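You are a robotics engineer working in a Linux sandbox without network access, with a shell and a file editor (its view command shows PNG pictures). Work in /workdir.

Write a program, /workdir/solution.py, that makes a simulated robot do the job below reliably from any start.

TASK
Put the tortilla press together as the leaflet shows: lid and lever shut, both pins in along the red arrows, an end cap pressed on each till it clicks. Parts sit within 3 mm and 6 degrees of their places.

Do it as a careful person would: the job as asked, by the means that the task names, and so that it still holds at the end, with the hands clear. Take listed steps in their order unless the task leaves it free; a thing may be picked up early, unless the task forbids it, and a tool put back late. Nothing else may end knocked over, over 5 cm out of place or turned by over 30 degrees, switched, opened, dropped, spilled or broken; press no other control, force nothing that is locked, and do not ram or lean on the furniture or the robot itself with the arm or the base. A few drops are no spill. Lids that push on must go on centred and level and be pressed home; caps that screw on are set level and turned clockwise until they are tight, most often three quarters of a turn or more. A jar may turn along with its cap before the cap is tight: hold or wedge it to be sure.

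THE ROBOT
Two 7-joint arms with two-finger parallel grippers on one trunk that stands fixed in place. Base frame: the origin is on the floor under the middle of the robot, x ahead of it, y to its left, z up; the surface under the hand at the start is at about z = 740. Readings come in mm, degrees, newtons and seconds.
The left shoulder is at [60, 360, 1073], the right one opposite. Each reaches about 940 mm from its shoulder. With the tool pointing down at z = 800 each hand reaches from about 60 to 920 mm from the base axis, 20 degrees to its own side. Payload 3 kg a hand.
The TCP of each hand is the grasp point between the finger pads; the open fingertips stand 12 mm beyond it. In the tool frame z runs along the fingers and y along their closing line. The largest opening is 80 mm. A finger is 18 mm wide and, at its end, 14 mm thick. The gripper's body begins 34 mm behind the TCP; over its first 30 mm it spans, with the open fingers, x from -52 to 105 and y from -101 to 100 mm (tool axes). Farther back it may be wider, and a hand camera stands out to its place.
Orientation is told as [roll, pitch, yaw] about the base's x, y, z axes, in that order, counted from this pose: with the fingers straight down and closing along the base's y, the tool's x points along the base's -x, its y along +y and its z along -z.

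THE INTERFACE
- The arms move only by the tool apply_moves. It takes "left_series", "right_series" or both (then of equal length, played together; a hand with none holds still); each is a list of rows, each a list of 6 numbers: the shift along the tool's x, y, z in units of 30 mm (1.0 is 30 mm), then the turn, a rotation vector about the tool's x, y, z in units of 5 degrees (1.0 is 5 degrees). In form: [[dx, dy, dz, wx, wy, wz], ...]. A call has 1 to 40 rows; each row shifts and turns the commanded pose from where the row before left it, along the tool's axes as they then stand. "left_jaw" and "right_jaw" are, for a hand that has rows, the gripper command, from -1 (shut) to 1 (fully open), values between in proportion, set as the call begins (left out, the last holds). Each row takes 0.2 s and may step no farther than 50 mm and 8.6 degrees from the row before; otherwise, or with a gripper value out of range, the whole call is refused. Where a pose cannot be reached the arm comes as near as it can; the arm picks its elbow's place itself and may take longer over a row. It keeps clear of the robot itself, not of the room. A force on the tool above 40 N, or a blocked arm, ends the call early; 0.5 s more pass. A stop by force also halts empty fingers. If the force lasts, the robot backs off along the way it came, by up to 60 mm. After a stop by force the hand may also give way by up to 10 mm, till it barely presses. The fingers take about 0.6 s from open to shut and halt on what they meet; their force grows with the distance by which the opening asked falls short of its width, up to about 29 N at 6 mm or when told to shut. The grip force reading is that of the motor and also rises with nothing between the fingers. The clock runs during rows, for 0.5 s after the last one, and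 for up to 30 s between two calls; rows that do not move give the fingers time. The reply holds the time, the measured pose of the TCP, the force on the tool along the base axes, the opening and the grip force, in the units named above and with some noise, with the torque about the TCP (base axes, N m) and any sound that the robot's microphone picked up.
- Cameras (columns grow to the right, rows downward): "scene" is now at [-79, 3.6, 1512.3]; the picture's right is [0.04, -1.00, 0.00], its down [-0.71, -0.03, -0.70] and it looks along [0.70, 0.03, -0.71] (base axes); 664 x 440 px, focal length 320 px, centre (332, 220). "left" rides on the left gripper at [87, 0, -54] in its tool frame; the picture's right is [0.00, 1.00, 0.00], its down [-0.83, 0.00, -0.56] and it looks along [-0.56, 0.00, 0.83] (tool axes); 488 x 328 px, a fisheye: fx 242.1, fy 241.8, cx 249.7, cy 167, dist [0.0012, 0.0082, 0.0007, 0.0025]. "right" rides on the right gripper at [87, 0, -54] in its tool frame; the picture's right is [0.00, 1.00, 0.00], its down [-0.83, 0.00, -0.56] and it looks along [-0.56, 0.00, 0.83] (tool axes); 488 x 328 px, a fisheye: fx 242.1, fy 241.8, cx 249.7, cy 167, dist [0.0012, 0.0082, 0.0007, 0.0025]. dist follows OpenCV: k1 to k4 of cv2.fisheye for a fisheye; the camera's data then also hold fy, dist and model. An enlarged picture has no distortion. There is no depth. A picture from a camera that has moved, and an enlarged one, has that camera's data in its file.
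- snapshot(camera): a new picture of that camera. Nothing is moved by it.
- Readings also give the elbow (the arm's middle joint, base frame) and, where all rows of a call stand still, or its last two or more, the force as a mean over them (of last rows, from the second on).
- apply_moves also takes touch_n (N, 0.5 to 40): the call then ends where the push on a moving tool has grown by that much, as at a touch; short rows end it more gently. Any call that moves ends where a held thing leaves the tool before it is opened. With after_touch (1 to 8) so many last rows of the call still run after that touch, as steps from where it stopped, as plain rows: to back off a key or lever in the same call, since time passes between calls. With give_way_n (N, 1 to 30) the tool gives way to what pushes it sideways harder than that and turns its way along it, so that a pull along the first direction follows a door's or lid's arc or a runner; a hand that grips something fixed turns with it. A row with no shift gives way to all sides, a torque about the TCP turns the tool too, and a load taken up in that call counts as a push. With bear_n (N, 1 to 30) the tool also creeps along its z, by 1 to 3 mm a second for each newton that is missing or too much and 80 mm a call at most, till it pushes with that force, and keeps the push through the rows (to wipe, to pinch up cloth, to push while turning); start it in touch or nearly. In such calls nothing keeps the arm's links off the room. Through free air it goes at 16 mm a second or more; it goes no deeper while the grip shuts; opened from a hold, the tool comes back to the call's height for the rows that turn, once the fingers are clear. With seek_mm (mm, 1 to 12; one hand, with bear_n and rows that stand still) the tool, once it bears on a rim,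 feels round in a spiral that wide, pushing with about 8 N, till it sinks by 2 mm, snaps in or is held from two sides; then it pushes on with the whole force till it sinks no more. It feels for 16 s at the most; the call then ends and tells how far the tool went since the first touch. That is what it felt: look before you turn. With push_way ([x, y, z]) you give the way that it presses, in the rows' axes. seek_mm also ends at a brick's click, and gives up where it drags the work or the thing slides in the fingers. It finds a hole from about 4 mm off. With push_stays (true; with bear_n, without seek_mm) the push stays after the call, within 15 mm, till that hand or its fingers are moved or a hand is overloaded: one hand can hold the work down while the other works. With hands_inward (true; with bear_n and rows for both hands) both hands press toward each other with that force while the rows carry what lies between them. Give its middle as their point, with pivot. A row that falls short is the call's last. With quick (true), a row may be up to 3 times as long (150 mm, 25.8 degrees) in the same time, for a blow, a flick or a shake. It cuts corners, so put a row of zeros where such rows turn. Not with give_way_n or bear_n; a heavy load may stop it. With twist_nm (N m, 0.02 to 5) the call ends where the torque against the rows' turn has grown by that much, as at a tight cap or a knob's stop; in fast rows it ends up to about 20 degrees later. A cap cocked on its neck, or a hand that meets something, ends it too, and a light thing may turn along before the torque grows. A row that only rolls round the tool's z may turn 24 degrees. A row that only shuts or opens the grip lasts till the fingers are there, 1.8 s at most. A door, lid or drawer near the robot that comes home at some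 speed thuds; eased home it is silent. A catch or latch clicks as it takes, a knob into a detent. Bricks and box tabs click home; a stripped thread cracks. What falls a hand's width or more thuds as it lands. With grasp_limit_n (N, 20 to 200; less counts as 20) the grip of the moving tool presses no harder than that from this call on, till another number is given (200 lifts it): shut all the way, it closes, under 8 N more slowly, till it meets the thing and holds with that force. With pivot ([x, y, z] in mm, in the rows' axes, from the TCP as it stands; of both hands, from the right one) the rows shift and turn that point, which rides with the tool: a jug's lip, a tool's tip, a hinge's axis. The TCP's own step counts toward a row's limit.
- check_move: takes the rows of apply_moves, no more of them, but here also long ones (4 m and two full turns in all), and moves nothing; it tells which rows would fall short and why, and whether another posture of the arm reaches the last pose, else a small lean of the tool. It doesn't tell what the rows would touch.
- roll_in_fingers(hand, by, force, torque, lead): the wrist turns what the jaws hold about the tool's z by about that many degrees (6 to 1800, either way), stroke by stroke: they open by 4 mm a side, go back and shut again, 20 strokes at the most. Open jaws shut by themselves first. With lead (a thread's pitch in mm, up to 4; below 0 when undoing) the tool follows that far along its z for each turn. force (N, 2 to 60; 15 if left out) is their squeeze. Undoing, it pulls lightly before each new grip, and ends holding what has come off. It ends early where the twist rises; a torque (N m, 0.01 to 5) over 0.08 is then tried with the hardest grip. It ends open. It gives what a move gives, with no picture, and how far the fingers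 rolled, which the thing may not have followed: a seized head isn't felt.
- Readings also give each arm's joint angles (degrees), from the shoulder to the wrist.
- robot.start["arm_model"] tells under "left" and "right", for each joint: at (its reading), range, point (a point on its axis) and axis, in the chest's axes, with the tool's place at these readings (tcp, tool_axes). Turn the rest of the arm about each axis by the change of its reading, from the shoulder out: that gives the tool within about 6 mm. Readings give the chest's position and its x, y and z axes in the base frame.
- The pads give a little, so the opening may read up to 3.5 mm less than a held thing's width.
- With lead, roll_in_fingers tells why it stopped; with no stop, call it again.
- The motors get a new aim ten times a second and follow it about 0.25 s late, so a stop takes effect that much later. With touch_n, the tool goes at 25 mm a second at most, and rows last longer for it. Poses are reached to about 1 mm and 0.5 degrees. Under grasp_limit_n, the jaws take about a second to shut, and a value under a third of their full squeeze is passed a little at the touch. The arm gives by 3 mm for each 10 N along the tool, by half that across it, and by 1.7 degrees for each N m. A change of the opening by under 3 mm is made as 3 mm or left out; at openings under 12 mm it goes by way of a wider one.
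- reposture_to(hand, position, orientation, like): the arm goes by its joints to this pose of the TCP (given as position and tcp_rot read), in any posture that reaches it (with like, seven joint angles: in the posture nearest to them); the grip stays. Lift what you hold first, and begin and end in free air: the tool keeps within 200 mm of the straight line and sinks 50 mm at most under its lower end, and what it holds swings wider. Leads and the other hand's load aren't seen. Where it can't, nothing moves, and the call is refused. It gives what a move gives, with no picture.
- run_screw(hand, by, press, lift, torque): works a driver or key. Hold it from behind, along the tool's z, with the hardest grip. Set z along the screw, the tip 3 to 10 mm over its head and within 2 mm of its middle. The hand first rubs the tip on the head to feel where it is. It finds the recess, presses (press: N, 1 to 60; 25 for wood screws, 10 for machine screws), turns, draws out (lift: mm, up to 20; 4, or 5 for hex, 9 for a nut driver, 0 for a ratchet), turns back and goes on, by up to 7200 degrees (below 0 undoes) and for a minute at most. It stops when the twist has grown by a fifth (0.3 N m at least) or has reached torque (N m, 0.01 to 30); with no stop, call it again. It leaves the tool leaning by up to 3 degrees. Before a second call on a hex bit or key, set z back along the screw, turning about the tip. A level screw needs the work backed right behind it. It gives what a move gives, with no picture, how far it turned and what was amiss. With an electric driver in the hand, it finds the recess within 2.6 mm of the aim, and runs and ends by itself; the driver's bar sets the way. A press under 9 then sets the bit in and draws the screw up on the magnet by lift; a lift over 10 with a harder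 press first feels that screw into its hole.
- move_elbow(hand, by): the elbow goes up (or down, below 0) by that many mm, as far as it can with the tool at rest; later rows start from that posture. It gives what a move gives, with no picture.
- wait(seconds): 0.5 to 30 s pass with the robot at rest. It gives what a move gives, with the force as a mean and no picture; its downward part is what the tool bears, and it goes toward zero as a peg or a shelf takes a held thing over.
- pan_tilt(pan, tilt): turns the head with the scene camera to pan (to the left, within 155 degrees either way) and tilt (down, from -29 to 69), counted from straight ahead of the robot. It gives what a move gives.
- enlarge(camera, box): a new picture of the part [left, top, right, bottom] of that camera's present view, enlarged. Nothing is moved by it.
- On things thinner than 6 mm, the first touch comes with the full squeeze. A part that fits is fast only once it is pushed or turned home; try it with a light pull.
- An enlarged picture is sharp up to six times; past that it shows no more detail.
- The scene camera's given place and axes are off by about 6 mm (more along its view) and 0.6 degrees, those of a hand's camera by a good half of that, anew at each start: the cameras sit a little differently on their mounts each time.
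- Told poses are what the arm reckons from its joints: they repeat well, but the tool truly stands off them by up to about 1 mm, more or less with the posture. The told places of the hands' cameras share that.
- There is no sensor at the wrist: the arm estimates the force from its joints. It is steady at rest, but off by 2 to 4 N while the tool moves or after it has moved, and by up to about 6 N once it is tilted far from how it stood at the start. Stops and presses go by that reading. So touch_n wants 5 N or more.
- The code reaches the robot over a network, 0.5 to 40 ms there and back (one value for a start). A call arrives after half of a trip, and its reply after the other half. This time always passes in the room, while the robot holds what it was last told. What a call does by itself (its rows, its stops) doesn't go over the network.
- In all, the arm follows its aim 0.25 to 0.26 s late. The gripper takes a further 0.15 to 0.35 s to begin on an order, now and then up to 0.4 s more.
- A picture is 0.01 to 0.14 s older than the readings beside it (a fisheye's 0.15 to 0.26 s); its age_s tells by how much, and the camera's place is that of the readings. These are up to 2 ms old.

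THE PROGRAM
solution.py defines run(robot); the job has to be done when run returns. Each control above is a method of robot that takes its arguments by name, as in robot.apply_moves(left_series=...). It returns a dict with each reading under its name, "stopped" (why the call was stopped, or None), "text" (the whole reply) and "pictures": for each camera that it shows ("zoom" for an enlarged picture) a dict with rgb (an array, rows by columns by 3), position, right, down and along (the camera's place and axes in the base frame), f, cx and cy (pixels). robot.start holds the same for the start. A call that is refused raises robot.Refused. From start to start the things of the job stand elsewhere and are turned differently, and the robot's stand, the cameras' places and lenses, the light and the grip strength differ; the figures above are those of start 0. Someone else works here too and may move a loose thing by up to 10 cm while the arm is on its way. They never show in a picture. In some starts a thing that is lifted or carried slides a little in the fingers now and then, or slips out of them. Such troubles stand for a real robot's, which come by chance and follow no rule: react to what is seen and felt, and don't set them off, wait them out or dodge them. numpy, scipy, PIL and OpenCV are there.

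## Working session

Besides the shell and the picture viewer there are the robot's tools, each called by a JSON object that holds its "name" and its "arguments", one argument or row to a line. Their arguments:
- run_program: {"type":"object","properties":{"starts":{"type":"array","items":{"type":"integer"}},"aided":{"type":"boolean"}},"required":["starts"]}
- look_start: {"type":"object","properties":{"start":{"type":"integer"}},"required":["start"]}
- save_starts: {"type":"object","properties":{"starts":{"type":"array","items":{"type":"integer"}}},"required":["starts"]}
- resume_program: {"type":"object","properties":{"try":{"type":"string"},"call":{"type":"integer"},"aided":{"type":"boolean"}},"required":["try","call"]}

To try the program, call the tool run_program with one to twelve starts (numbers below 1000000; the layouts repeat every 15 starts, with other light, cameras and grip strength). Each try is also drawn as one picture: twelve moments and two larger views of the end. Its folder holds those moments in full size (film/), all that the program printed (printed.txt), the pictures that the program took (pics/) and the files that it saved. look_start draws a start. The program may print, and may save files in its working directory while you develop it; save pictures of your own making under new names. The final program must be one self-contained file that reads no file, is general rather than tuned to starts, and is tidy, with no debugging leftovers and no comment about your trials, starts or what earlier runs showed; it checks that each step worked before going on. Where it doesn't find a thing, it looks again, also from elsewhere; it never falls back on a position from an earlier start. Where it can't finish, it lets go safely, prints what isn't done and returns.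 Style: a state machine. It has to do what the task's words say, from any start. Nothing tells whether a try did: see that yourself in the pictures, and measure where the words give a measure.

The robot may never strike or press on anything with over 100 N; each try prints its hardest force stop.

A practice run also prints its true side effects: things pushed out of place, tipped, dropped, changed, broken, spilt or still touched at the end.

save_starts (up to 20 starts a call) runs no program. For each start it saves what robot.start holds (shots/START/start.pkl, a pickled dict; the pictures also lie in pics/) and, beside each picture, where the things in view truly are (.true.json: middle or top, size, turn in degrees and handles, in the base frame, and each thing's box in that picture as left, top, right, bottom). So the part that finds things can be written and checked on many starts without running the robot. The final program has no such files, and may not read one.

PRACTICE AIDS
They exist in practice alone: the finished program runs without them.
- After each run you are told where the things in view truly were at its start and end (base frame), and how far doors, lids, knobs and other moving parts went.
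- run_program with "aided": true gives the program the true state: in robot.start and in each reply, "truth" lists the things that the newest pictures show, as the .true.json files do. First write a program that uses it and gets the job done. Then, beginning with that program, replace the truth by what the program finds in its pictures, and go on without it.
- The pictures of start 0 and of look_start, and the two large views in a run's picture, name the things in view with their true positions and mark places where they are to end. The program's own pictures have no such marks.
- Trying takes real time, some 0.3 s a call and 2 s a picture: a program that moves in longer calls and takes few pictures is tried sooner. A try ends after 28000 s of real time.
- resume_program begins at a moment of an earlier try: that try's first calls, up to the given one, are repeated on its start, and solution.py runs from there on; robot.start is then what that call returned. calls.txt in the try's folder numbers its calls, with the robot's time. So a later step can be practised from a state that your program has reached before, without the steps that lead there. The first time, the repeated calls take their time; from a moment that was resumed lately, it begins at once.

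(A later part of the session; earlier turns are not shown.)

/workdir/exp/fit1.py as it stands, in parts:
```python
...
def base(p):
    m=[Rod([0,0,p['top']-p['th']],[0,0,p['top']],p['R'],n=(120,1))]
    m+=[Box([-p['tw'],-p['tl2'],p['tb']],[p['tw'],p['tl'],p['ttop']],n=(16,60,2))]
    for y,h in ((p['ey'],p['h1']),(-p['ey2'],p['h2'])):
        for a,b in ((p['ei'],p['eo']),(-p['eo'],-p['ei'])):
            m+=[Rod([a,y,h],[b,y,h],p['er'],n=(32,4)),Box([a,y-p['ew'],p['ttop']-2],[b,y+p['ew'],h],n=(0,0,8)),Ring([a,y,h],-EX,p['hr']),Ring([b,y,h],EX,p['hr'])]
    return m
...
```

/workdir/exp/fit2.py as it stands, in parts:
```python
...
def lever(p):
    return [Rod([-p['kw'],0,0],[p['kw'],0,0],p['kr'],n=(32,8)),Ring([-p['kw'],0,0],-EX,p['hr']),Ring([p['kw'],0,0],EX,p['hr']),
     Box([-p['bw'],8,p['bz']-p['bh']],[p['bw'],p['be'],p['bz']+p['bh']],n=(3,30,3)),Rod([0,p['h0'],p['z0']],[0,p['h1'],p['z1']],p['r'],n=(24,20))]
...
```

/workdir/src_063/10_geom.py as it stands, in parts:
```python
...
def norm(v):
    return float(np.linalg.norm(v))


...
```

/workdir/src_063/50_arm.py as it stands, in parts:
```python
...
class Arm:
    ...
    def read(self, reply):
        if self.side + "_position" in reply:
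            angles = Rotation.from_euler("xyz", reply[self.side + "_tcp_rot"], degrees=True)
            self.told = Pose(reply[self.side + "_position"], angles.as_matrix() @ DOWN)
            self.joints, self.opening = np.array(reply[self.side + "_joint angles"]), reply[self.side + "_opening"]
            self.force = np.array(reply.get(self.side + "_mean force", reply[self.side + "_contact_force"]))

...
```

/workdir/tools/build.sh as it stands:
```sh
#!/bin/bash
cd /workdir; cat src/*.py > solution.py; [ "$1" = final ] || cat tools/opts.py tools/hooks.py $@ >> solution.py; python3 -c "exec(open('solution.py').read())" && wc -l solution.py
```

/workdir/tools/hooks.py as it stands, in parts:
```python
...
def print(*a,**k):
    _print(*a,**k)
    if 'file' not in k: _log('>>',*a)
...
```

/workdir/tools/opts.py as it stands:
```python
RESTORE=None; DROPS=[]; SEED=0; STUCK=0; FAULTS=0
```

{"name": "run_program", "arguments": {
  "starts": [258,259,260,261,262,263,264,265,266,267,268,269]
}}

```text
start 258: the program ran to its end; ended at 1028 s after 654 calls; force stops 0; side effects: none; picture: runs/063_start258/film.png
truly, at the start (base frame, mm): press base middle [784.0, 143.0, 776.0], turned -97.0 degrees; press lid middle [809.0, 424.0, 753.0], turned 158.0 degrees; press lever middle [801.0, -329.0, 755.0], turned -37.0 degrees; hinge pin middle [720.0, -69.0, 770.0], turned 2.0 degrees; hinge pin middle [790.0, -66.0, 770.0], turned 2.0 degrees; end cap middle [570.0, 331.0, 769.0], turned 173.0 degrees; end cap middle [562.0, 272.0, 769.0], turned 173.0 degrees; cap rest middle [567.0, 301.0, 751.0], turned -97.0 degrees; pin rest middle [754.0, -70.0, 755.0], turned -88.0 degrees
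truly, at the end (base frame, mm): press base middle [628.0, 132.0, 776.0], turned -109.0 degrees; press lid middle [643.0, 128.0, 781.0], turned -109.0 degrees; press lever middle [629.0, 132.0, 808.0], turned -110.0 degrees; hinge pin middle [722.0, 100.0, 782.0], turned -19.0 degrees; hinge pin middle [535.0, 166.0, 800.0], turned -19.0 degrees; end cap middle [546.0, 197.0, 800.0], turned 160.0 degrees; end cap middle [733.0, 131.0, 782.0], turned 160.0 degrees; cap rest middle [567.0, 301.0, 751.0], turned -97.0 degrees
Setback: the lid is not where it was seen.
Setback: the lever is not where it was seen.
Setback: the lever has to be taken anew.
Setback: the right arm fell short by 22 mm and 0 degrees.
The lid lies 0.9 mm and the lever 0.3 mm off the middle.
The press is put together.

start 259: the program ran to its end; ended at 781 s after 510 calls; force stops 0; side effects: none; picture: runs/063_start259/film.png
truly, at the start (base frame, mm): press base middle [741.0, 70.0, 776.0], turned -94.0 degrees; press lid middle [734.0, 292.0, 753.0], turned -175.0 degrees; press lever middle [654.0, -312.0, 756.0], turned -117.0 degrees; hinge pin middle [701.0, -109.0, 770.0], turned -17.0 degrees; hinge pin middle [768.0, -129.0, 770.0], turned -17.0 degrees; end cap middle [569.0, 358.0, 769.0], turned -173.0 degrees; end cap middle [577.0, 299.0, 769.0], turned -173.0 degrees; cap rest middle [574.0, 329.0, 751.0], turned -82.0 degrees; lever rest middle [710.0, -239.0, 751.0], turned -87.0 degrees; pin rest middle [733.0, -121.0, 755.0], turned -107.0 degrees
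truly, at the end (base frame, mm): press base middle [666.0, 79.0, 776.0], turned -110.0 degrees; press lid middle [681.0, 74.0, 781.0], turned -109.0 degrees; press lever middle [667.0, 79.0, 808.0], turned -110.0 degrees; hinge pin middle [759.0, 46.0, 782.0], turned -20.0 degrees; hinge pin middle [573.0, 113.0, 800.0], turned -20.0 degrees; end cap middle [584.0, 144.0, 800.0], turned 160.0 degrees; end cap middle [770.0, 77.0, 782.0], turned -19.0 degrees; cap rest middle [574.0, 329.0, 751.0], turned -82.0 degrees
The lid lies 0.3 mm and the lever 0.4 mm off the middle.
The press is put together.

start 260: the program ran to its end; ended at 836 s after 530 calls; force stops 0; side effects: none; picture: runs/063_start260/film.png
truly, at the start (base frame, mm): press base middle [697.0, 46.0, 776.0], turned 86.0 degrees; press lid middle [787.0, 282.0, 753.0], turned 50.0 degrees; press lever middle [830.0, -179.0, 758.0], turned 9.0 degrees; hinge pin middle [653.0, -137.0, 770.0], turned 19.0 degrees; hinge pin middle [720.0, -114.0, 770.0], turned 19.0 degrees; end cap middle [580.0, 318.0, 769.0], turned -179.0 degrees; end cap middle [582.0, 258.0, 769.0], turned -179.0 degrees; cap rest middle [582.0, 288.0, 751.0], turned -89.0 degrees; lever rest middle [757.0, -310.0, 751.0], turned -72.0 degrees; pin rest middle [687.0, -128.0, 755.0], turned -71.0 degrees
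truly, at the end (base frame, mm): press base middle [629.0, 115.0, 776.0], turned -99.0 degrees; press lid middle [644.0, 113.0, 781.0], turned -99.0 degrees; press lever middle [630.0, 116.0, 808.0], turned -99.0 degrees; hinge pin middle [531.0, 131.0, 800.0], turned -9.0 degrees; hinge pin middle [727.0, 101.0, 782.0], turned -9.0 degrees; end cap middle [536.0, 163.0, 800.0], turned -9.0 degrees; end cap middle [732.0, 133.0, 782.0], turned 171.0 degrees; cap rest middle [581.0, 288.0, 751.0], turned -88.0 degrees
Setback: the lid is not where it was seen.
The lid lies 0.0 mm and the lever 0.6 mm off the middle.
The press is put together.

start 261: the program ran to its end; ended at 822 s after 533 calls; force stops 0; side effects: none; picture: runs/063_start261/film.png
truly, at the start (base frame, mm): press base middle [808.0, 80.0, 776.0], turned -44.0 degrees; press lid middle [881.0, 397.0, 753.0], turned 71.0 degrees; press lever middle [795.0, -361.0, 756.0], turned -55.0 degrees; hinge pin middle [740.0, -129.0, 770.0], turned 6.0 degrees; hinge pin middle [810.0, -122.0, 770.0], turned 6.0 degrees; end cap middle [685.0, 374.0, 769.0], turned 163.0 degrees; end cap middle [668.0, 317.0, 769.0], turned 163.0 degrees; cap rest middle [677.0, 346.0, 751.0], turned -107.0 degrees; pin rest middle [775.0, -128.0, 755.0], turned -84.0 degrees; lever rest middle [827.0, -271.0, 751.0], turned -105.0 degrees
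truly, at the end (base frame, mm): press base middle [720.0, 61.0, 776.0], turned -99.0 degrees; press lid middle [735.0, 59.0, 781.0], turned -99.0 degrees; press lever middle [721.0, 61.0, 808.0], turned -99.0 degrees; hinge pin middle [818.0, 45.0, 782.0], turned 171.0 degrees; hinge pin middle [622.0, 78.0, 800.0], turned -9.0 degrees; end cap middle [628.0, 111.0, 800.0], turned 170.0 degrees; end cap middle [823.0, 78.0, 782.0], turned 170.0 degrees; cap rest middle [676.0, 346.0, 751.0], turned -107.0 degrees
The lid lies 0.2 mm and the lever 0.8 mm off the middle.
The press is put together.

start 262: the program ran to its end; ended at 768 s after 502 calls; force stops 0; side effects: none; picture: runs/063_start262/film.png
truly, at the start (base frame, mm): press base middle [691.0, 64.0, 776.0], turned 90.0 degrees; press lid middle [787.0, 381.0, 753.0], turned -63.0 degrees; press lever middle [569.0, -358.0, 756.0], turned 26.0 degrees; hinge pin middle [660.0, -152.0, 770.0], turned 27.0 degrees; hinge pin middle [722.0, -119.0, 770.0], turned 27.0 degrees; end cap middle [610.0, 379.0, 769.0], turned 178.0 degrees; end cap middle [608.0, 319.0, 769.0], turned 178.0 degrees; lever rest middle [661.0, -312.0, 751.0], turned -112.0 degrees; pin rest middle [691.0, -138.0, 755.0], turned -62.0 degrees; cap rest middle [610.0, 349.0, 751.0], turned -92.0 degrees
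truly, at the end (base frame, mm): press base middle [629.0, 113.0, 776.0], turned -99.0 degrees; press lid middle [644.0, 111.0, 781.0], turned -99.0 degrees; press lever middle [630.0, 113.0, 808.0], turned -99.0 degrees; hinge pin middle [531.0, 129.0, 800.0], turned -9.0 degrees; hinge pin middle [726.0, 98.0, 782.0], turned -9.0 degrees; end cap middle [536.0, 161.0, 800.0], turned 171.0 degrees; end cap middle [732.0, 130.0, 782.0], turned 171.0 degrees; cap rest middle [610.0, 349.0, 751.0], turned -92.0 degrees; lever rest middle [661.0, -312.0, 751.0], turned -112.0 degrees
The lid lies 0.4 mm and the lever 0.4 mm off the middle.
The press is put together.

start 263: the program ran to its end; ended at 873 s after 564 calls; force stops 0; side effects: none; picture: runs/063_start263/film.png
truly, at the start (base frame, mm): press base middle [708.0, 105.0, 776.0], turned -88.0 degrees; press lid middle [817.0, 413.0, 753.0], turned 65.0 degrees; press lever middle [824.0, -191.0, 756.0], turned 172.0 degrees; hinge pin middle [675.0, -180.0, 770.0], turned 32.0 degrees; hinge pin middle [734.0, -143.0, 770.0], turned 32.0 degrees; end cap middle [612.0, 296.0, 769.0], turned -175.0 degrees; end cap middle [617.0, 236.0, 769.0], turned -175.0 degrees; pin rest middle [705.0, -164.0, 755.0], turned -58.0 degrees; cap rest middle [615.0, 266.0, 751.0], turned -85.0 degrees; lever rest middle [733.0, -306.0, 751.0], turned -102.0 degrees
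truly, at the end (base frame, mm): press base middle [647.0, 97.0, 776.0], turned -99.0 degrees; press lid middle [662.0, 96.0, 781.0], turned -99.0 degrees; press lever middle [648.0, 97.0, 808.0], turned -100.0 degrees; hinge pin middle [549.0, 114.0, 800.0], turned -9.0 degrees; hinge pin middle [744.0, 82.0, 782.0], turned -9.0 degrees; end cap middle [554.0, 147.0, 800.0], turned 171.0 degrees; end cap middle [750.0, 114.0, 782.0], turned 171.0 degrees; cap rest middle [615.0, 266.0, 751.0], turned -85.0 degrees; lever rest middle [733.0, -306.0, 751.0], turned -102.0 degrees
Setback: the lever had to be laid down elsewhere first.
The lid lies 0.8 mm and the lever 0.2 mm off the middle.
The press is put together.

start 264: the program ran to its end; ended at 850 s after 563 calls; force stops 0; side effects: none; picture: runs/063_start264/film.png
truly, at the start (base frame, mm): press base middle [696.0, 95.0, 776.0], turned -59.0 degrees; press lid middle [772.0, 373.0, 753.0], turned 137.0 degrees; press lever middle [874.0, -269.0, 762.0], turned 13.0 degrees; hinge pin middle [668.0, -92.0, 770.0], turned -6.0 degrees; hinge pin middle [737.0, -99.0, 770.0], turned -6.0 degrees; end cap middle [591.0, 343.0, 769.0], turned 176.0 degrees; end cap middle [587.0, 283.0, 769.0], turned 176.0 degrees; cap rest middle [590.0, 313.0, 751.0], turned -94.0 degrees; lever rest middle [809.0, -276.0, 751.0], turned -57.0 degrees; pin rest middle [702.0, -98.0, 755.0], turned -96.0 degrees
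truly, at the end (base frame, mm): press base middle [629.0, 153.0, 776.0], turned -109.0 degrees; press lid middle [644.0, 149.0, 781.0], turned -108.0 degrees; press lever middle [631.0, 152.0, 808.0], turned -109.0 degrees; hinge pin middle [723.0, 122.0, 782.0], turned -19.0 degrees; hinge pin middle [535.0, 185.0, 800.0], turned -19.0 degrees; end cap middle [546.0, 216.0, 800.0], turned 161.0 degrees; end cap middle [734.0, 153.0, 782.0], turned 161.0 degrees; cap rest middle [589.0, 312.0, 751.0], turned -94.0 degrees
Setback: the lever is not in its seat.
The lid lies 0.8 mm and the lever 0.6 mm off the middle.
The press is put together.

start 265: the program ran to its end; ended at 827 s after 537 calls; force stops 0; side effects: none; picture: runs/063_start265/film.png
truly, at the start (base frame, mm): press base middle [727.0, 59.0, 776.0], turned 88.0 degrees; press lid middle [811.0, 302.0, 753.0], turned -87.0 degrees; press lever middle [712.0, -249.0, 762.0], turned -82.0 degrees; hinge pin middle [654.0, -121.0, 770.0], turned 9.0 degrees; hinge pin middle [723.0, -110.0, 770.0], turned 9.0 degrees; end cap middle [650.0, 334.0, 769.0], turned 161.0 degrees; end cap middle [631.0, 277.0, 769.0], turned 161.0 degrees; cap rest middle [642.0, 305.0, 751.0], turned -109.0 degrees; pin rest middle [689.0, -118.0, 755.0], turned -81.0 degrees; lever rest middle [718.0, -280.0, 751.0], turned -64.0 degrees
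truly, at the end (base frame, mm): press base middle [666.0, 79.0, 776.0], turned -110.0 degrees; press lid middle [680.0, 74.0, 781.0], turned -110.0 degrees; press lever middle [667.0, 79.0, 808.0], turned -110.0 degrees; hinge pin middle [573.0, 113.0, 800.0], turned -20.0 degrees; hinge pin middle [759.0, 46.0, 782.0], turned -20.0 degrees; end cap middle [584.0, 144.0, 800.0], turned 160.0 degrees; end cap middle [770.0, 77.0, 782.0], turned 160.0 degrees; cap rest middle [642.0, 305.0, 751.0], turned -109.0 degrees
The lid lies 0.4 mm and the lever 0.2 mm off the middle.
The press is put together.

start 266: the program ran to its end; ended at 761 s after 498 calls; force stops 0; side effects: none; picture: runs/063_start266/film.png
truly, at the start (base frame, mm): press base middle [724.0, 103.0, 776.0], turned -101.0 degrees; press lid middle [791.0, 362.0, 753.0], turned 93.0 degrees; press lever middle [789.0, -313.0, 765.0], turned -13.0 degrees; hinge pin middle [712.0, -98.0, 770.0], turned -8.0 degrees; hinge pin middle [782.0, -108.0, 770.0], turned -8.0 degrees; end cap middle [589.0, 351.0, 769.0], turned -178.0 degrees; end cap middle [591.0, 291.0, 769.0], turned -178.0 degrees; lever rest middle [783.0, -266.0, 751.0], turned -64.0 degrees; cap rest middle [591.0, 321.0, 751.0], turned -88.0 degrees; pin rest middle [746.0, -105.0, 755.0], turned -98.0 degrees
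truly, at the end (base frame, mm): press base middle [647.0, 78.0, 776.0], turned -99.0 degrees; press lid middle [662.0, 75.0, 781.0], turned -100.0 degrees; press lever middle [648.0, 77.0, 808.0], turned -100.0 degrees; hinge pin middle [745.0, 62.0, 782.0], turned -9.0 degrees; hinge pin middle [549.0, 94.0, 800.0], turned -9.0 degrees; end cap middle [555.0, 127.0, 800.0], turned 170.0 degrees; end cap middle [750.0, 94.0, 782.0], turned -9.0 degrees; cap rest middle [590.0, 321.0, 751.0], turned -88.0 degrees; yellow tin middle [650.0, -780.0, 749.0], turned -84.0 degrees
The lid lies 0.7 mm and the lever 0.5 mm off the middle.
The press is put together.

start 267: the program ran to its end; ended at 900 s after 567 calls; force stops 0; side effects: none; picture: runs/063_start267/film.png
truly, at the start (base frame, mm): press base middle [699.0, 27.0, 776.0], turned 136.0 degrees; press lid middle [826.0, 324.0, 753.0], turned 122.0 degrees; press lever middle [919.0, -179.0, 756.0], turned 20.0 degrees; hinge pin middle [711.0, -190.0, 770.0], turned 1.0 degrees; hinge pin middle [781.0, -189.0, 770.0], turned 1.0 degrees; end cap middle [631.0, 291.0, 769.0], turned 176.0 degrees; end cap middle [627.0, 232.0, 769.0], turned 176.0 degrees; cap rest middle [629.0, 261.0, 751.0], turned -94.0 degrees; pin rest middle [746.0, -192.0, 755.0], turned -89.0 degrees; lever rest middle [800.0, -312.0, 751.0], turned -92.0 degrees
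truly, at the end (base frame, mm): press base middle [662.0, 75.0, 776.0], turned -112.0 degrees; press lid middle [677.0, 69.0, 781.0], turned -112.0 degrees; press lever middle [664.0, 75.0, 808.0], turned -112.0 degrees; hinge pin middle [754.0, 38.0, 782.0], turned -22.0 degrees; hinge pin middle [570.0, 112.0, 800.0], turned -22.0 degrees; end cap middle [583.0, 143.0, 800.0], turned 158.0 degrees; end cap middle [766.0, 69.0, 782.0], turned 158.0 degrees; cap rest middle [629.0, 262.0, 751.0], turned -93.0 degrees; blue salsa cup middle [369.0, 820.0, 763.0], turned 90.0 degrees
Setback: the lever had to be laid down elsewhere first.
The lid lies 0.8 mm and the lever 0.5 mm off the middle.
The press is put together.

start 268: the program ran to its end; ended at 912 s after 600 calls; force stops 0; side effects: none; picture: runs/063_start268/film.png
truly, at the start (base frame, mm): press base middle [756.0, 116.0, 776.0], turned 91.0 degrees; press lid middle [792.0, 332.0, 753.0], turned -120.0 degrees; press lever middle [746.0, -267.0, 762.0], turned 58.0 degrees; hinge pin middle [724.0, -33.0, 770.0], turned -25.0 degrees; hinge pin middle [787.0, -63.0, 770.0], turned -25.0 degrees; end cap middle [589.0, 347.0, 769.0], turned -161.0 degrees; end cap middle [609.0, 290.0, 769.0], turned -161.0 degrees; cap rest middle [600.0, 319.0, 751.0], turned -71.0 degrees; lever rest middle [716.0, -220.0, 751.0], turned -63.0 degrees; pin rest middle [754.0, -50.0, 755.0], turned -115.0 degrees
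truly, at the end (base frame, mm): press base middle [632.0, 150.0, 776.0], turned -119.0 degrees; press lid middle [645.0, 142.0, 781.0], turned -119.0 degrees; press lever middle [633.0, 150.0, 808.0], turned -118.0 degrees; hinge pin middle [718.0, 102.0, 782.0], turned -29.0 degrees; hinge pin middle [545.0, 198.0, 800.0], turned 151.0 degrees; end cap middle [561.0, 227.0, 800.0], turned 151.0 degrees; end cap middle [734.0, 131.0, 782.0], turned 151.0 degrees; cap rest middle [600.0, 319.0, 751.0], turned -71.0 degrees; yellow tin middle [650.0, -730.0, 749.0], turned -84.0 degrees
Setback: the base is not where it was seen.
Setback: the base had to be moved again.
Setback: the lid slipped out of the left hand.
Setback: the lid had to be laid down elsewhere first.
The lid lies 1.1 mm and the lever 0.6 mm off the middle.
The press is put together.

start 269: the program ran to its end; ended at 845 s after 541 calls; force stops 0; side effects: none; picture: runs/063_start269/film.png
truly, at the start (base frame, mm): press base middle [777.0, 219.0, 776.0], turned -67.0 degrees; press lid middle [786.0, 520.0, 753.0], turned 163.0 degrees; press lever middle [728.0, -235.0, 762.0], turned -152.0 degrees; hinge pin middle [720.0, 37.0, 770.0], turned -2.0 degrees; hinge pin middle [789.0, 34.0, 770.0], turned -2.0 degrees; end cap middle [583.0, 310.0, 769.0], turned 165.0 degrees; end cap middle [567.0, 252.0, 769.0], turned 165.0 degrees; cap rest middle [576.0, 281.0, 751.0], turned -105.0 degrees; lever rest middle [803.0, -173.0, 751.0], turned -70.0 degrees; pin rest middle [754.0, 33.0, 755.0], turned -92.0 degrees
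truly, at the end (base frame, mm): press base middle [611.0, 135.0, 776.0], turned -120.0 degrees; press lid middle [624.0, 128.0, 781.0], turned -120.0 degrees; press lever middle [612.0, 135.0, 808.0], turned -119.0 degrees; hinge pin middle [697.0, 86.0, 782.0], turned -30.0 degrees; hinge pin middle [525.0, 185.0, 800.0], turned -30.0 degrees; end cap middle [541.0, 213.0, 800.0], turned 150.0 degrees; end cap middle [713.0, 115.0, 782.0], turned -30.0 degrees; cap rest middle [576.0, 281.0, 751.0], turned -105.0 degrees; yellow tin middle [650.0, -730.0, 749.0], turned -84.0 degrees
The lid lies 0.1 mm and the lever 0.3 mm off the middle.
The press is put together.
```

```bash
cd /workdir && cat > exp/verify.py <<'E'
import numpy as np,sys
# start: base(x,y,yaw) lid(x,y,z,yaw) lever(x,y,z,yaw) lowpin(x,y,z) tallpin lowcap tallcap
def check(D):
    for s,v in D.items():
        (bx,by,a),lid,lev,*rest=v; r=np.radians(a); R=np.array([[np.cos(r),np.sin(r)],[-np.sin(r),np.cos(r)]])
        nominal=[(0,15.5,781),(0,1.3,808),(5.5,99,782),(5.5,-99.4,800),(-26.8,99,782),(-26.8,-99.4,800)]
        nominal=[(0,15.5,781),(0,1.3,808),(-0.5,99,782),(-0.5,-99.4,800),(-33,99,782),(-33,-99.4,800)]
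        e=[np.linalg.norm(np.r_[R@(np.array(p[:2])-[bx,by]),p[2]]-n) for p,n in zip([lid,lev,*rest],nominal)]
        print(s,np.round(e,1),'yaw',lid[3]-a,lev[3]-a)
if __name__=='__main__': check(eval(sys.stdin.read()))
E
python3 exp/verify.py <<'E'
{258:[(628,132,-109),(643,128,781,-109),(629,132,808,-110),(722,100,782),(535,166,800),(733,131,782),(546,197,800)],
259:[(666,79,-110),(681,74,781,-109),(667,79,808,-110),(759,46,782),(573,113,800),(770,77,782),(584,144,800)],
260:[(629,115,-99),(644,113,781,-99),(630,116,808,-99),(727,101,782),(531,131,800),(732,133,782),(536,163,800)],
261:[(720,61,-99),(735,59,781,-99),(721,61,808,-99),(818,45,782),(622,78,800),(823,78,782),(628,111,800)],
262:[(629,113,-99),(644,111,781,-99),(630,113,808,-99),(726,98,782),(531,129,800),(732,130,782),(536,161,800)],
263:[(647,97,-99),(662,96,781,-99),(648,97,808,-100),(744,82,782),(549,114,800),(750,114,782),(554,147,800)],
264:[(629,153,-109),(644,149,781,-108),(631,152,808,-109),(723,122,782),(535,185,800),(734,153,782),(546,216,800)],
265:[(666,79,-110),(680,74,781,-110),(667,79,808,-110),(759,46,782),(573,113,800),(770,77,782),(584,144,800)],
266:[(647,78,-99),(662,75,781,-100),(648,77,808,-100),(745,62,782),(549,94,800),(750,94,782),(555,127,800)],
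267:[(662,75,-112),(677,69,781,-112),(664,75,808,-112),(754,38,782),(570,112,800),(766,69,782),(583,143,800)],
268:[(632,150,-119),(645,142,781,-119),(633,150,808,-118),(718,102,782),(545,198,800),(734,131,782),(561,227,800)],
269:[(611,135,-120),(624,128,781,-120),(612,135,808,-119),(697,86,782),(525,185,800),(713,115,782),(541,213,800)]}
E
ls runs/063_start258/film | head -20; ls runs/063_start258/pics | wc -l; cat tools/pics.py
```

```text
258 [1.1 0.5 0.3 1.4 0.7 1.9] yaw 0 -1
259 [0.5 0.5 0.4 0.5 0.9 0.1] yaw 1 0
260 [0.5 1.2 1.  0.1 0.9 0.1] yaw 0 0
261 [0.5 0.3 1.  1.  0.1 2.1] yaw 0 0
262 [0.5 0.3 0.9 0.1 0.1 0.1] yaw 0 0
263 [1.5 0.3 0.9 1.  0.1 1.9] yaw 0 -1
264 [1.1 1.  0.8 0.9 1.2 0.6] yaw 1 0
265 [0.6 0.5 0.4 0.5 0.9 0.1] yaw 0 0
266 [0.7 0.8 1.  0.1 1.1 1.3] yaw -1 -1
267 [0.7 0.9 0.4 0.7 0.5 0.8] yaw 0 0
268 [0.7 0.6 0.9 0.7 0.6 0.1] yaw 0 1
269 [0.9 0.7 0.1 0.2 1.  0.5] yaw 0 1
00_0s.png
01_34s.png
02_84s.png
03_127s.png
04_178s.png
05_258s.png
06_404s.png
07_559s.png
08_662s.png
09_736s.png
10_909s.png
11_1028s.png
266
import cv2,sys,numpy as np
d=sys.argv[1]; cols=int(sys.argv[2]); W=int(sys.argv[3]); out=sys.argv[4]
ims=[]
for n in sys.argv[5:]:
    im=cv2.imread('runs/%s/pics/%s_zoom.png'%(d,n)); s=W/im.shape[1]; im=cv2.resize(im,None,fx=s,fy=s,interpolation=cv2.INTER_AREA); cv2.putText(im,n,(4,18),0,.6,(0,255,255),2); ims.append(im)
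h=max(i.shape[0] for i in ims); w=max(i.shape[1] for i in ims)
ims=[cv2.copyMakeBorder(i,0,h-i.shape[0],0,w-i.shape[1],0) for i in ims]
while len(ims)%cols: ims.append(ims[0]*0)
cv2.imwrite(out,np.vstack([np.hstack(ims[i:i+cols]) for i in range(0,len(ims),cols)]))
```

View /workdir/runs/063_start258/film.png

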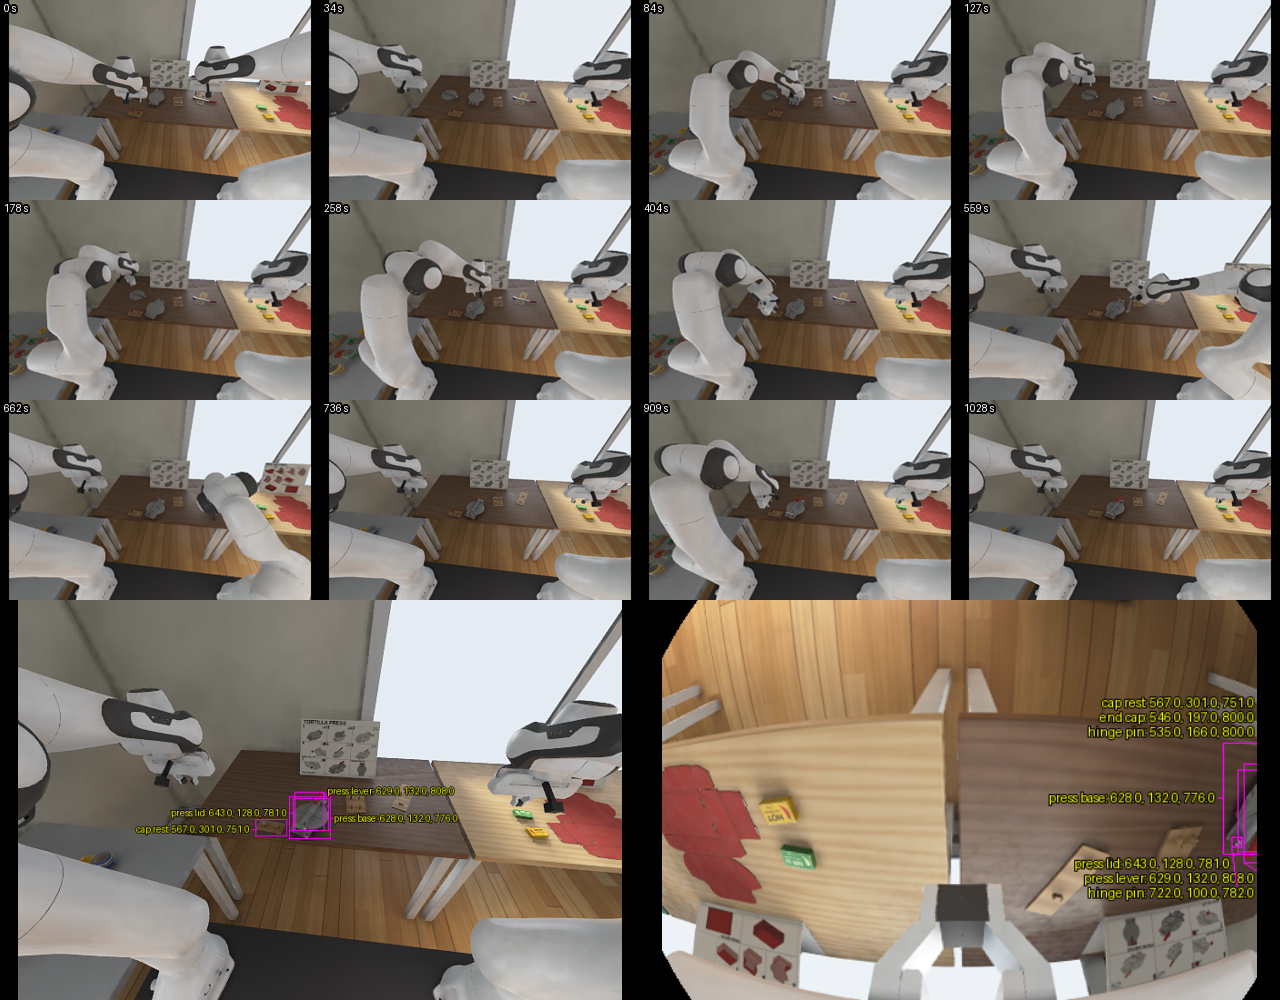

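```bash
cd /workdir && tools/build.sh
```

```text
2349 solution.py
```

{"name": "run_program", "arguments": {
  "starts": [258,264,268],
  "aided": true
}}

```text
start 258: the program ran to its end; ended at 1069 s after 671 calls; force stops 0; side effects: none; picture: runs/064_start258/film.png
truly, at the start (base frame, mm): press base middle [784.0, 143.0, 776.0], turned -97.0 degrees; press lid middle [809.0, 424.0, 753.0], turned 158.0 degrees; press lever middle [801.0, -329.0, 755.0], turned -37.0 degrees; hinge pin middle [720.0, -69.0, 770.0], turned 2.0 degrees; hinge pin middle [790.0, -66.0, 770.0], turned 2.0 degrees; end cap middle [570.0, 331.0, 769.0], turned 173.0 degrees; end cap middle [562.0, 272.0, 769.0], turned 173.0 degrees; cap rest middle [567.0, 301.0, 751.0], turned -97.0 degrees; pin rest middle [754.0, -70.0, 755.0], turned -88.0 degrees
truly, at the end (base frame, mm): press base middle [628.0, 133.0, 776.0], turned -109.0 degrees; press lid middle [643.0, 128.0, 781.0], turned -109.0 degrees; press lever middle [630.0, 132.0, 808.0], turned -109.0 degrees; hinge pin middle [722.0, 101.0, 782.0], turned -19.0 degrees; hinge pin middle [535.0, 165.0, 800.0], turned -19.0 degrees; end cap middle [546.0, 197.0, 800.0], turned 161.0 degrees; end cap middle [733.0, 132.0, 782.0], turned 161.0 degrees; cap rest middle [566.0, 302.0, 751.0], turned -98.0 degrees
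Setback: the lid slipped out of the left hand.
Setback: the lever is not where it was seen.
Setback: the lever has to be taken anew.
The lid lies 0.1 mm and the lever 0.4 mm off the middle.
The press is put together.

start 264: the program ran to its end; ended at 787 s after 527 calls; force stops 0; side effects: none; picture: runs/064_start264/film.png
truly, at the start (base frame, mm): press base middle [696.0, 95.0, 776.0], turned -59.0 degrees; press lid middle [772.0, 373.0, 753.0], turned 137.0 degrees; press lever middle [874.0, -269.0, 762.0], turned 13.0 degrees; hinge pin middle [668.0, -92.0, 770.0], turned -6.0 degrees; hinge pin middle [737.0, -99.0, 770.0], turned -6.0 degrees; end cap middle [591.0, 343.0, 769.0], turned 176.0 degrees; end cap middle [587.0, 283.0, 769.0], turned 176.0 degrees; cap rest middle [590.0, 313.0, 751.0], turned -94.0 degrees; lever rest middle [809.0, -276.0, 751.0], turned -57.0 degrees; pin rest middle [702.0, -98.0, 755.0], turned -96.0 degrees
truly, at the end (base frame, mm): press base middle [666.0, 96.0, 776.0], turned -109.0 degrees; press lid middle [682.0, 92.0, 781.0], turned -109.0 degrees; press lever middle [668.0, 97.0, 808.0], turned -109.0 degrees; hinge pin middle [760.0, 65.0, 782.0], turned -19.0 degrees; hinge pin middle [573.0, 128.0, 800.0], turned -19.0 degrees; end cap middle [583.0, 159.0, 800.0], turned 161.0 degrees; end cap middle [771.0, 96.0, 782.0], turned 161.0 degrees; cap rest middle [589.0, 313.0, 751.0], turned -93.0 degrees
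The lid lies 1.3 mm and the lever 0.4 mm off the middle.
The press is put together.

start 268: the program ran to its end; ended at 930 s after 585 calls; force stops 0; side effects: none; picture: runs/064_start268/film.png
truly, at the start (base frame, mm): press base middle [756.0, 116.0, 776.0], turned 91.0 degrees; press lid middle [792.0, 332.0, 753.0], turned -120.0 degrees; press lever middle [746.0, -267.0, 762.0], turned 58.0 degrees; hinge pin middle [724.0, -33.0, 770.0], turned -25.0 degrees; hinge pin middle [787.0, -63.0, 770.0], turned -25.0 degrees; end cap middle [589.0, 347.0, 769.0], turned -161.0 degrees; end cap middle [609.0, 290.0, 769.0], turned -161.0 degrees; cap rest middle [600.0, 319.0, 751.0], turned -71.0 degrees; lever rest middle [716.0, -220.0, 751.0], turned -63.0 degrees; pin rest middle [754.0, -50.0, 755.0], turned -115.0 degrees
truly, at the end (base frame, mm): press base middle [628.0, 134.0, 776.0], turned -119.0 degrees; press lid middle [641.0, 126.0, 781.0], turned -119.0 degrees; press lever middle [629.0, 133.0, 808.0], turned -120.0 degrees; hinge pin middle [714.0, 84.0, 782.0], turned -29.0 degrees; hinge pin middle [542.0, 182.0, 800.0], turned -29.0 degrees; end cap middle [558.0, 211.0, 800.0], turned -29.0 degrees; end cap middle [730.0, 113.0, 782.0], turned -30.0 degrees; cap rest middle [598.0, 318.0, 751.0], turned -70.0 degrees; yellow tin middle [650.0, -730.0, 749.0], turned -84.0 degrees
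Setback: the lid slipped out of the left hand.
Setback: the lid is not where it was seen.
The lid lies 0.5 mm and the lever 0.5 mm off the middle.
The press is put together.
```

```bash
cd /workdir && tools/build.sh final; cmp solution.py data/final_063.py && echo final-in-place; awk '/lever is not where/{f=1} f{print; n++} n>75{exit}' runs/064_start258/log.txt | grep -vE "fit v" | cut -c1-170; echo ...; grep -B22 "lever is not where" runs/064_start258/log.txt | cut -c1-150 | tail -12; grep -E "^ +[0-9]+ [A-Z_]+ done" runs/064_start258/log.txt | awk '{printf "%s(%s) ", $2,$6}'
```

```text
2198 solution.py
final-in-place
  489 >> Setback: the lever is not where it was seen.
  489 RECOVER done 3 call 387 MB 209
  490   jaws left 53.7 53.7
  493   feel left (533.7, 129.9, 1046.6 | -134.9, 6.7, 173.3)  e [ 0.3 -0.2 -0.2] F [ 0.87 -0.31 -3.19]
  493 SURVEY done 3 call 389 MB 209
  513 CALIBRATE done 3 call 400 MB 209
  513 RESUME done 3 call 400 MB 209
  520   reposture right 618.8 [-19.3 -15.9  -0.3 139.3  -0.2  56.9 -19.4]
  522   travel left (559.5, 161.6, 960.0 | 180.0, 0.0, 158.3) e [-0.7 -0.2  0.1]
  524   press (629.7, 132.2, 740.6 | 0.0, -0.0, -108.9) truth-est [-0.7  0.5 -0.6] (-0.0, 0.0, 28.0 | -0.0, 0.0, 0.0)
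  524 PUT_ASIDE done 3 call 404 MB 209
  528   travel right (650.7, -394.4, 807.1 | -179.6, 9.6, 150.0) e [ 0.8 -0.7  0.5]
  530   ! {'stopped': 'stopped in row 12 (right hand): the force on the tool changed by as mu'}
  530   feel right (650.7, -394.4, 758.1 | -179.6, 9.6, 150.0) touch e [ 0.4  0.7 11.6] F [0.2 0.8 1. ]
  532   jaws right 28 28.1
  534 >> Setback: the lever has to be taken anew.
  534 PLAN done 3 call 409 MB 209
  534 FETCH done 3 call 409 MB 209
  538   travel right (572.3, 83.7, 960.4 | 180.0, 0.0, -139.1) e [0.8 0.  0.3]
  540   press (630.2, 134.1, 740.3 | -0.0, -0.0, -108.8) truth-est [-1.2 -1.4 -0.3] (0.1, 0.1, 27.9 | 0.0, 0.0, 0.0)
  542   travel right (587.9, -400.1, 937.7 | 180.0, 0.0, 175.7) e [ 1.3 -0.2  1.1]
  545   travel right (629.2, -468.9, 937.7 | 180.0, 0.0, -113.7) e [-0.  -0.2 -0.2]
...
  472   travel right (589.1, -8.9, 933.6 | -135.1, 0.1, -0.1) e [-1.8 -0.3 -1.8]
  480    fit v[63] LEVER 0.45
  480   load (-0.3, 3.4, -0.0 | 0.1, -0.4, 0.4) lever truth-est [-0.3  7.4 -8.4] basez 739.9
  483   jaws left 44 43.7
  487   travel left (534.1, 86.9, 1003.5 | -135.2, 6.8, 173.3) e [-0.7  0.5  1. ]
  489    fit v[63, 64] LEVER 0.32 879mm d(1.6,1.8)
  489    fit v[63, 64] LEVER 0.26 828mm d(3.3,2.6)
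  489    fit v[63, 64] LEVER 0.33 871mm d(3.0,6.3)
  489    fit v[63, 64] LEVER 0.34 889mm d(1.6,3.2)
  489    fit v[63, 64] LEVER 0.36 835mm d(1.5,2.6)
  489    fit v[64] LEVER 0.22 491mm d(0.2,0.2)
  489 >> Setback: the lever is not where it was seen.
SURVEY(0) CALIBRATE(11) SURVEY(47) CALIBRATE(56) RESUME(56) PLAN(59) MOVE_BASE(59) PLAN(88) FETCH(88) SET_DOWN(119) RECOVER(120) SURVEY(121) CALIBRATE(131) RESUME(131) PLAN(134) FETCH(134) SET_DOWN(165) CHECK(184) PLAN(190) FETCH(190) INSERT_PIN(216) PUSH_PIN(245) CHECK(258) PLAN(264) FETCH(264) PUT_CAP(291) CHECK(335) PLAN(342) FETCH(342) HAND_OVER(353) RECOVER(387) SURVEY(389) CALIBRATE(400) RESUME(400) PUT_ASIDE(404) PLAN(409) FETCH(409) HAND_OVER(419) SET_DOWN(467) CHECK(485) PLAN(493) FETCH(493) INSERT_PIN(519) PUSH_PIN(542) CHECK(555) PLAN(561) FETCH(561) PUT_CAP(588) CHECK(625) PLAN(632) CENTRE(632) FINISH(669) 
```

```bash
cd /workdir && grep -n -v "apply_moves\|wait" runs/063_start258/calls.txt | awk '{print $2,$4}' | tr '\n' ';' | cut -c1-2600; echo; ls runs/063_start264/pics | grep zoom.png | tr '\n' ' '
```

```text
3.8 reposture_to;7.9 snapshot;7.9 enlarge;8.0 enlarge;8.0 enlarge;8.0 enlarge;8.0 enlarge;8.1 enlarge;15.6 enlarge;18.6 enlarge;22.1 enlarge;25.7 enlarge;29.0 enlarge;30.1 enlarge;34.9 reposture_to;40.8 enlarge;44.1 enlarge;47.5 enlarge;51.1 enlarge;54.5 enlarge;55.5 enlarge;61.5 snapshot;61.5 enlarge;61.5 enlarge;61.5 enlarge;61.6 enlarge;61.6 enlarge;61.6 enlarge;69.2 enlarge;78.7 enlarge;88.1 enlarge;121.9 enlarge;123.1 enlarge;127.3 enlarge;130.9 enlarge;138.8 enlarge;148.4 enlarge;159.3 snapshot;159.3 enlarge;159.3 enlarge;159.3 enlarge;159.4 enlarge;159.4 enlarge;159.4 enlarge;167.0 enlarge;168.2 enlarge;172.1 enlarge;175.7 enlarge;183.4 enlarge;192.9 enlarge;227.0 enlarge;236.9 enlarge;259.0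 enlarge;263.2 enlarge;268.3 reposture_to;273.5 enlarge;277.0 enlarge;285.5 enlarge;295.2 enlarge;315.7 enlarge;324.8 enlarge;331.6 enlarge;340.2 enlarge;344.7 enlarge;356.0 enlarge;374.6 enlarge;378.4 enlarge;388.4 enlarge;393.3 enlarge;402.9 enlarge;424.3 enlarge;431.8 enlarge;449.8 enlarge;455.5 enlarge;491.9 enlarge;496.0 enlarge;501.2 reposture_to;507.0 enlarge;512.2 enlarge;515.8 enlarge;524.9 enlarge;534.4 enlarge;564.0 enlarge;573.1 enlarge;595.0 snapshot;595.1 enlarge;595.1 enlarge;595.1 enlarge;595.1 enlarge;595.1 enlarge;595.2 enlarge;602.5 enlarge;624.6 enlarge;629.8 enlarge;634.1 enlarge;640.1 enlarge;649.7 enlarge;685.0 enlarge;694.1 enlarge;699.6 enlarge;735.1 reposture_to;736.1 snapshot;736.1 enlarge;736.1 enlarge;736.2 enlarge;736.2 enlarge;736.2 enlarge;736.2 enlarge;745.2 enlarge;756.6 enlarge;766.3 enlarge;789.3 enlarge;793.0 enlarge;797.4 enlarge;800.9 enlarge;809.3 enlarge;819.0 enlarge;841.7 enlarge;851.0 enlarge;859.7 enlarge;864.2 enlarge;875.1 enlarge;893.8 enlarge;897.5 enlarge;907.6 enlarge;912.5 enlarge;922.3 enlarge;942.8 enlarge;950.4 enlarge;968.2 enlarge;973.8 enlarge;1009.9 enlarge;1014.0 enlarge;1018.6 enlarge;1023.0 enlarge;1027.7 reposture_to;

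006_zoom.png 007_zoom.png 008_zoom.png 009_zoom.png 010_zoom.png 011_zoom.png 015_zoom.png 018_zoom.png 022_zoom.png 025_zoom.png 029_zoom.png 031_zoom.png 038_zoom.png 041_zoom.png 045_zoom.png 048_zoom.png 052_zoom.png 054_zoom.png 059_zoom.png 060_zoom.png 061_zoom.png 062_zoom.png 063_zoom.png 064_zoom.png 068_zoom.png 072_zoom.png 080_zoom.png 105_zoom.png 107_zoom.png 110_zoom.png 114_zoom.png 119_zoom.png 127_zoom.png 146_zoom.png 154_zoom.png 167_zoom.png 170_zoom.png 176_zoom.png 179_zoom.png 184_zoom.png 191_zoom.png 208_zoom.png 216_zoom.png 223_zoom.png 226_zoom.png 234_zoom.png 247_zoom.png 250_zoom.png 255_zoom.png 259_zoom.png 266_zoom.png 282_zoom.png 286_zoom.png 300_zoom.png 306_zoom.png 330_zoom.png 333_zoom.png 338_zoom.png 342_zoom.png 345_zoom.png 349_zoom.png 356_zoom.png 372_zoom.png 380_zoom.png 391_zoom.png 394_zoom.png 399_zoom.png 402_zoom.png 405_zoom.png 408_zoom.png 416_zoom.png 431_zoom.png 438_zoom.png 451_zoom.png 454_zoom.png 457_zoom.png 461_zoom.png 465_zoom.png 472_zoom.png 488_zoom.png 492_zoom.png 498_zoom.png 505_zoom.png 508_zoom.png 516_zoom.png 528_zoom.png 531_zoom.png 537_zoom.png 541_zoom.png 548_zoom.png 564_zoom.png 568_zoom.png 577_zoom.png 583_zoom.png 605_zoom.png 608_zoom.png 611_zoom.png 614_zoom.png 
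```

```bash
cd /workdir && python3 tools/pics.py 063_start264 4 450 v/a.png 356 372 380 391 394 402 405 416
```

```text
(no output)
```

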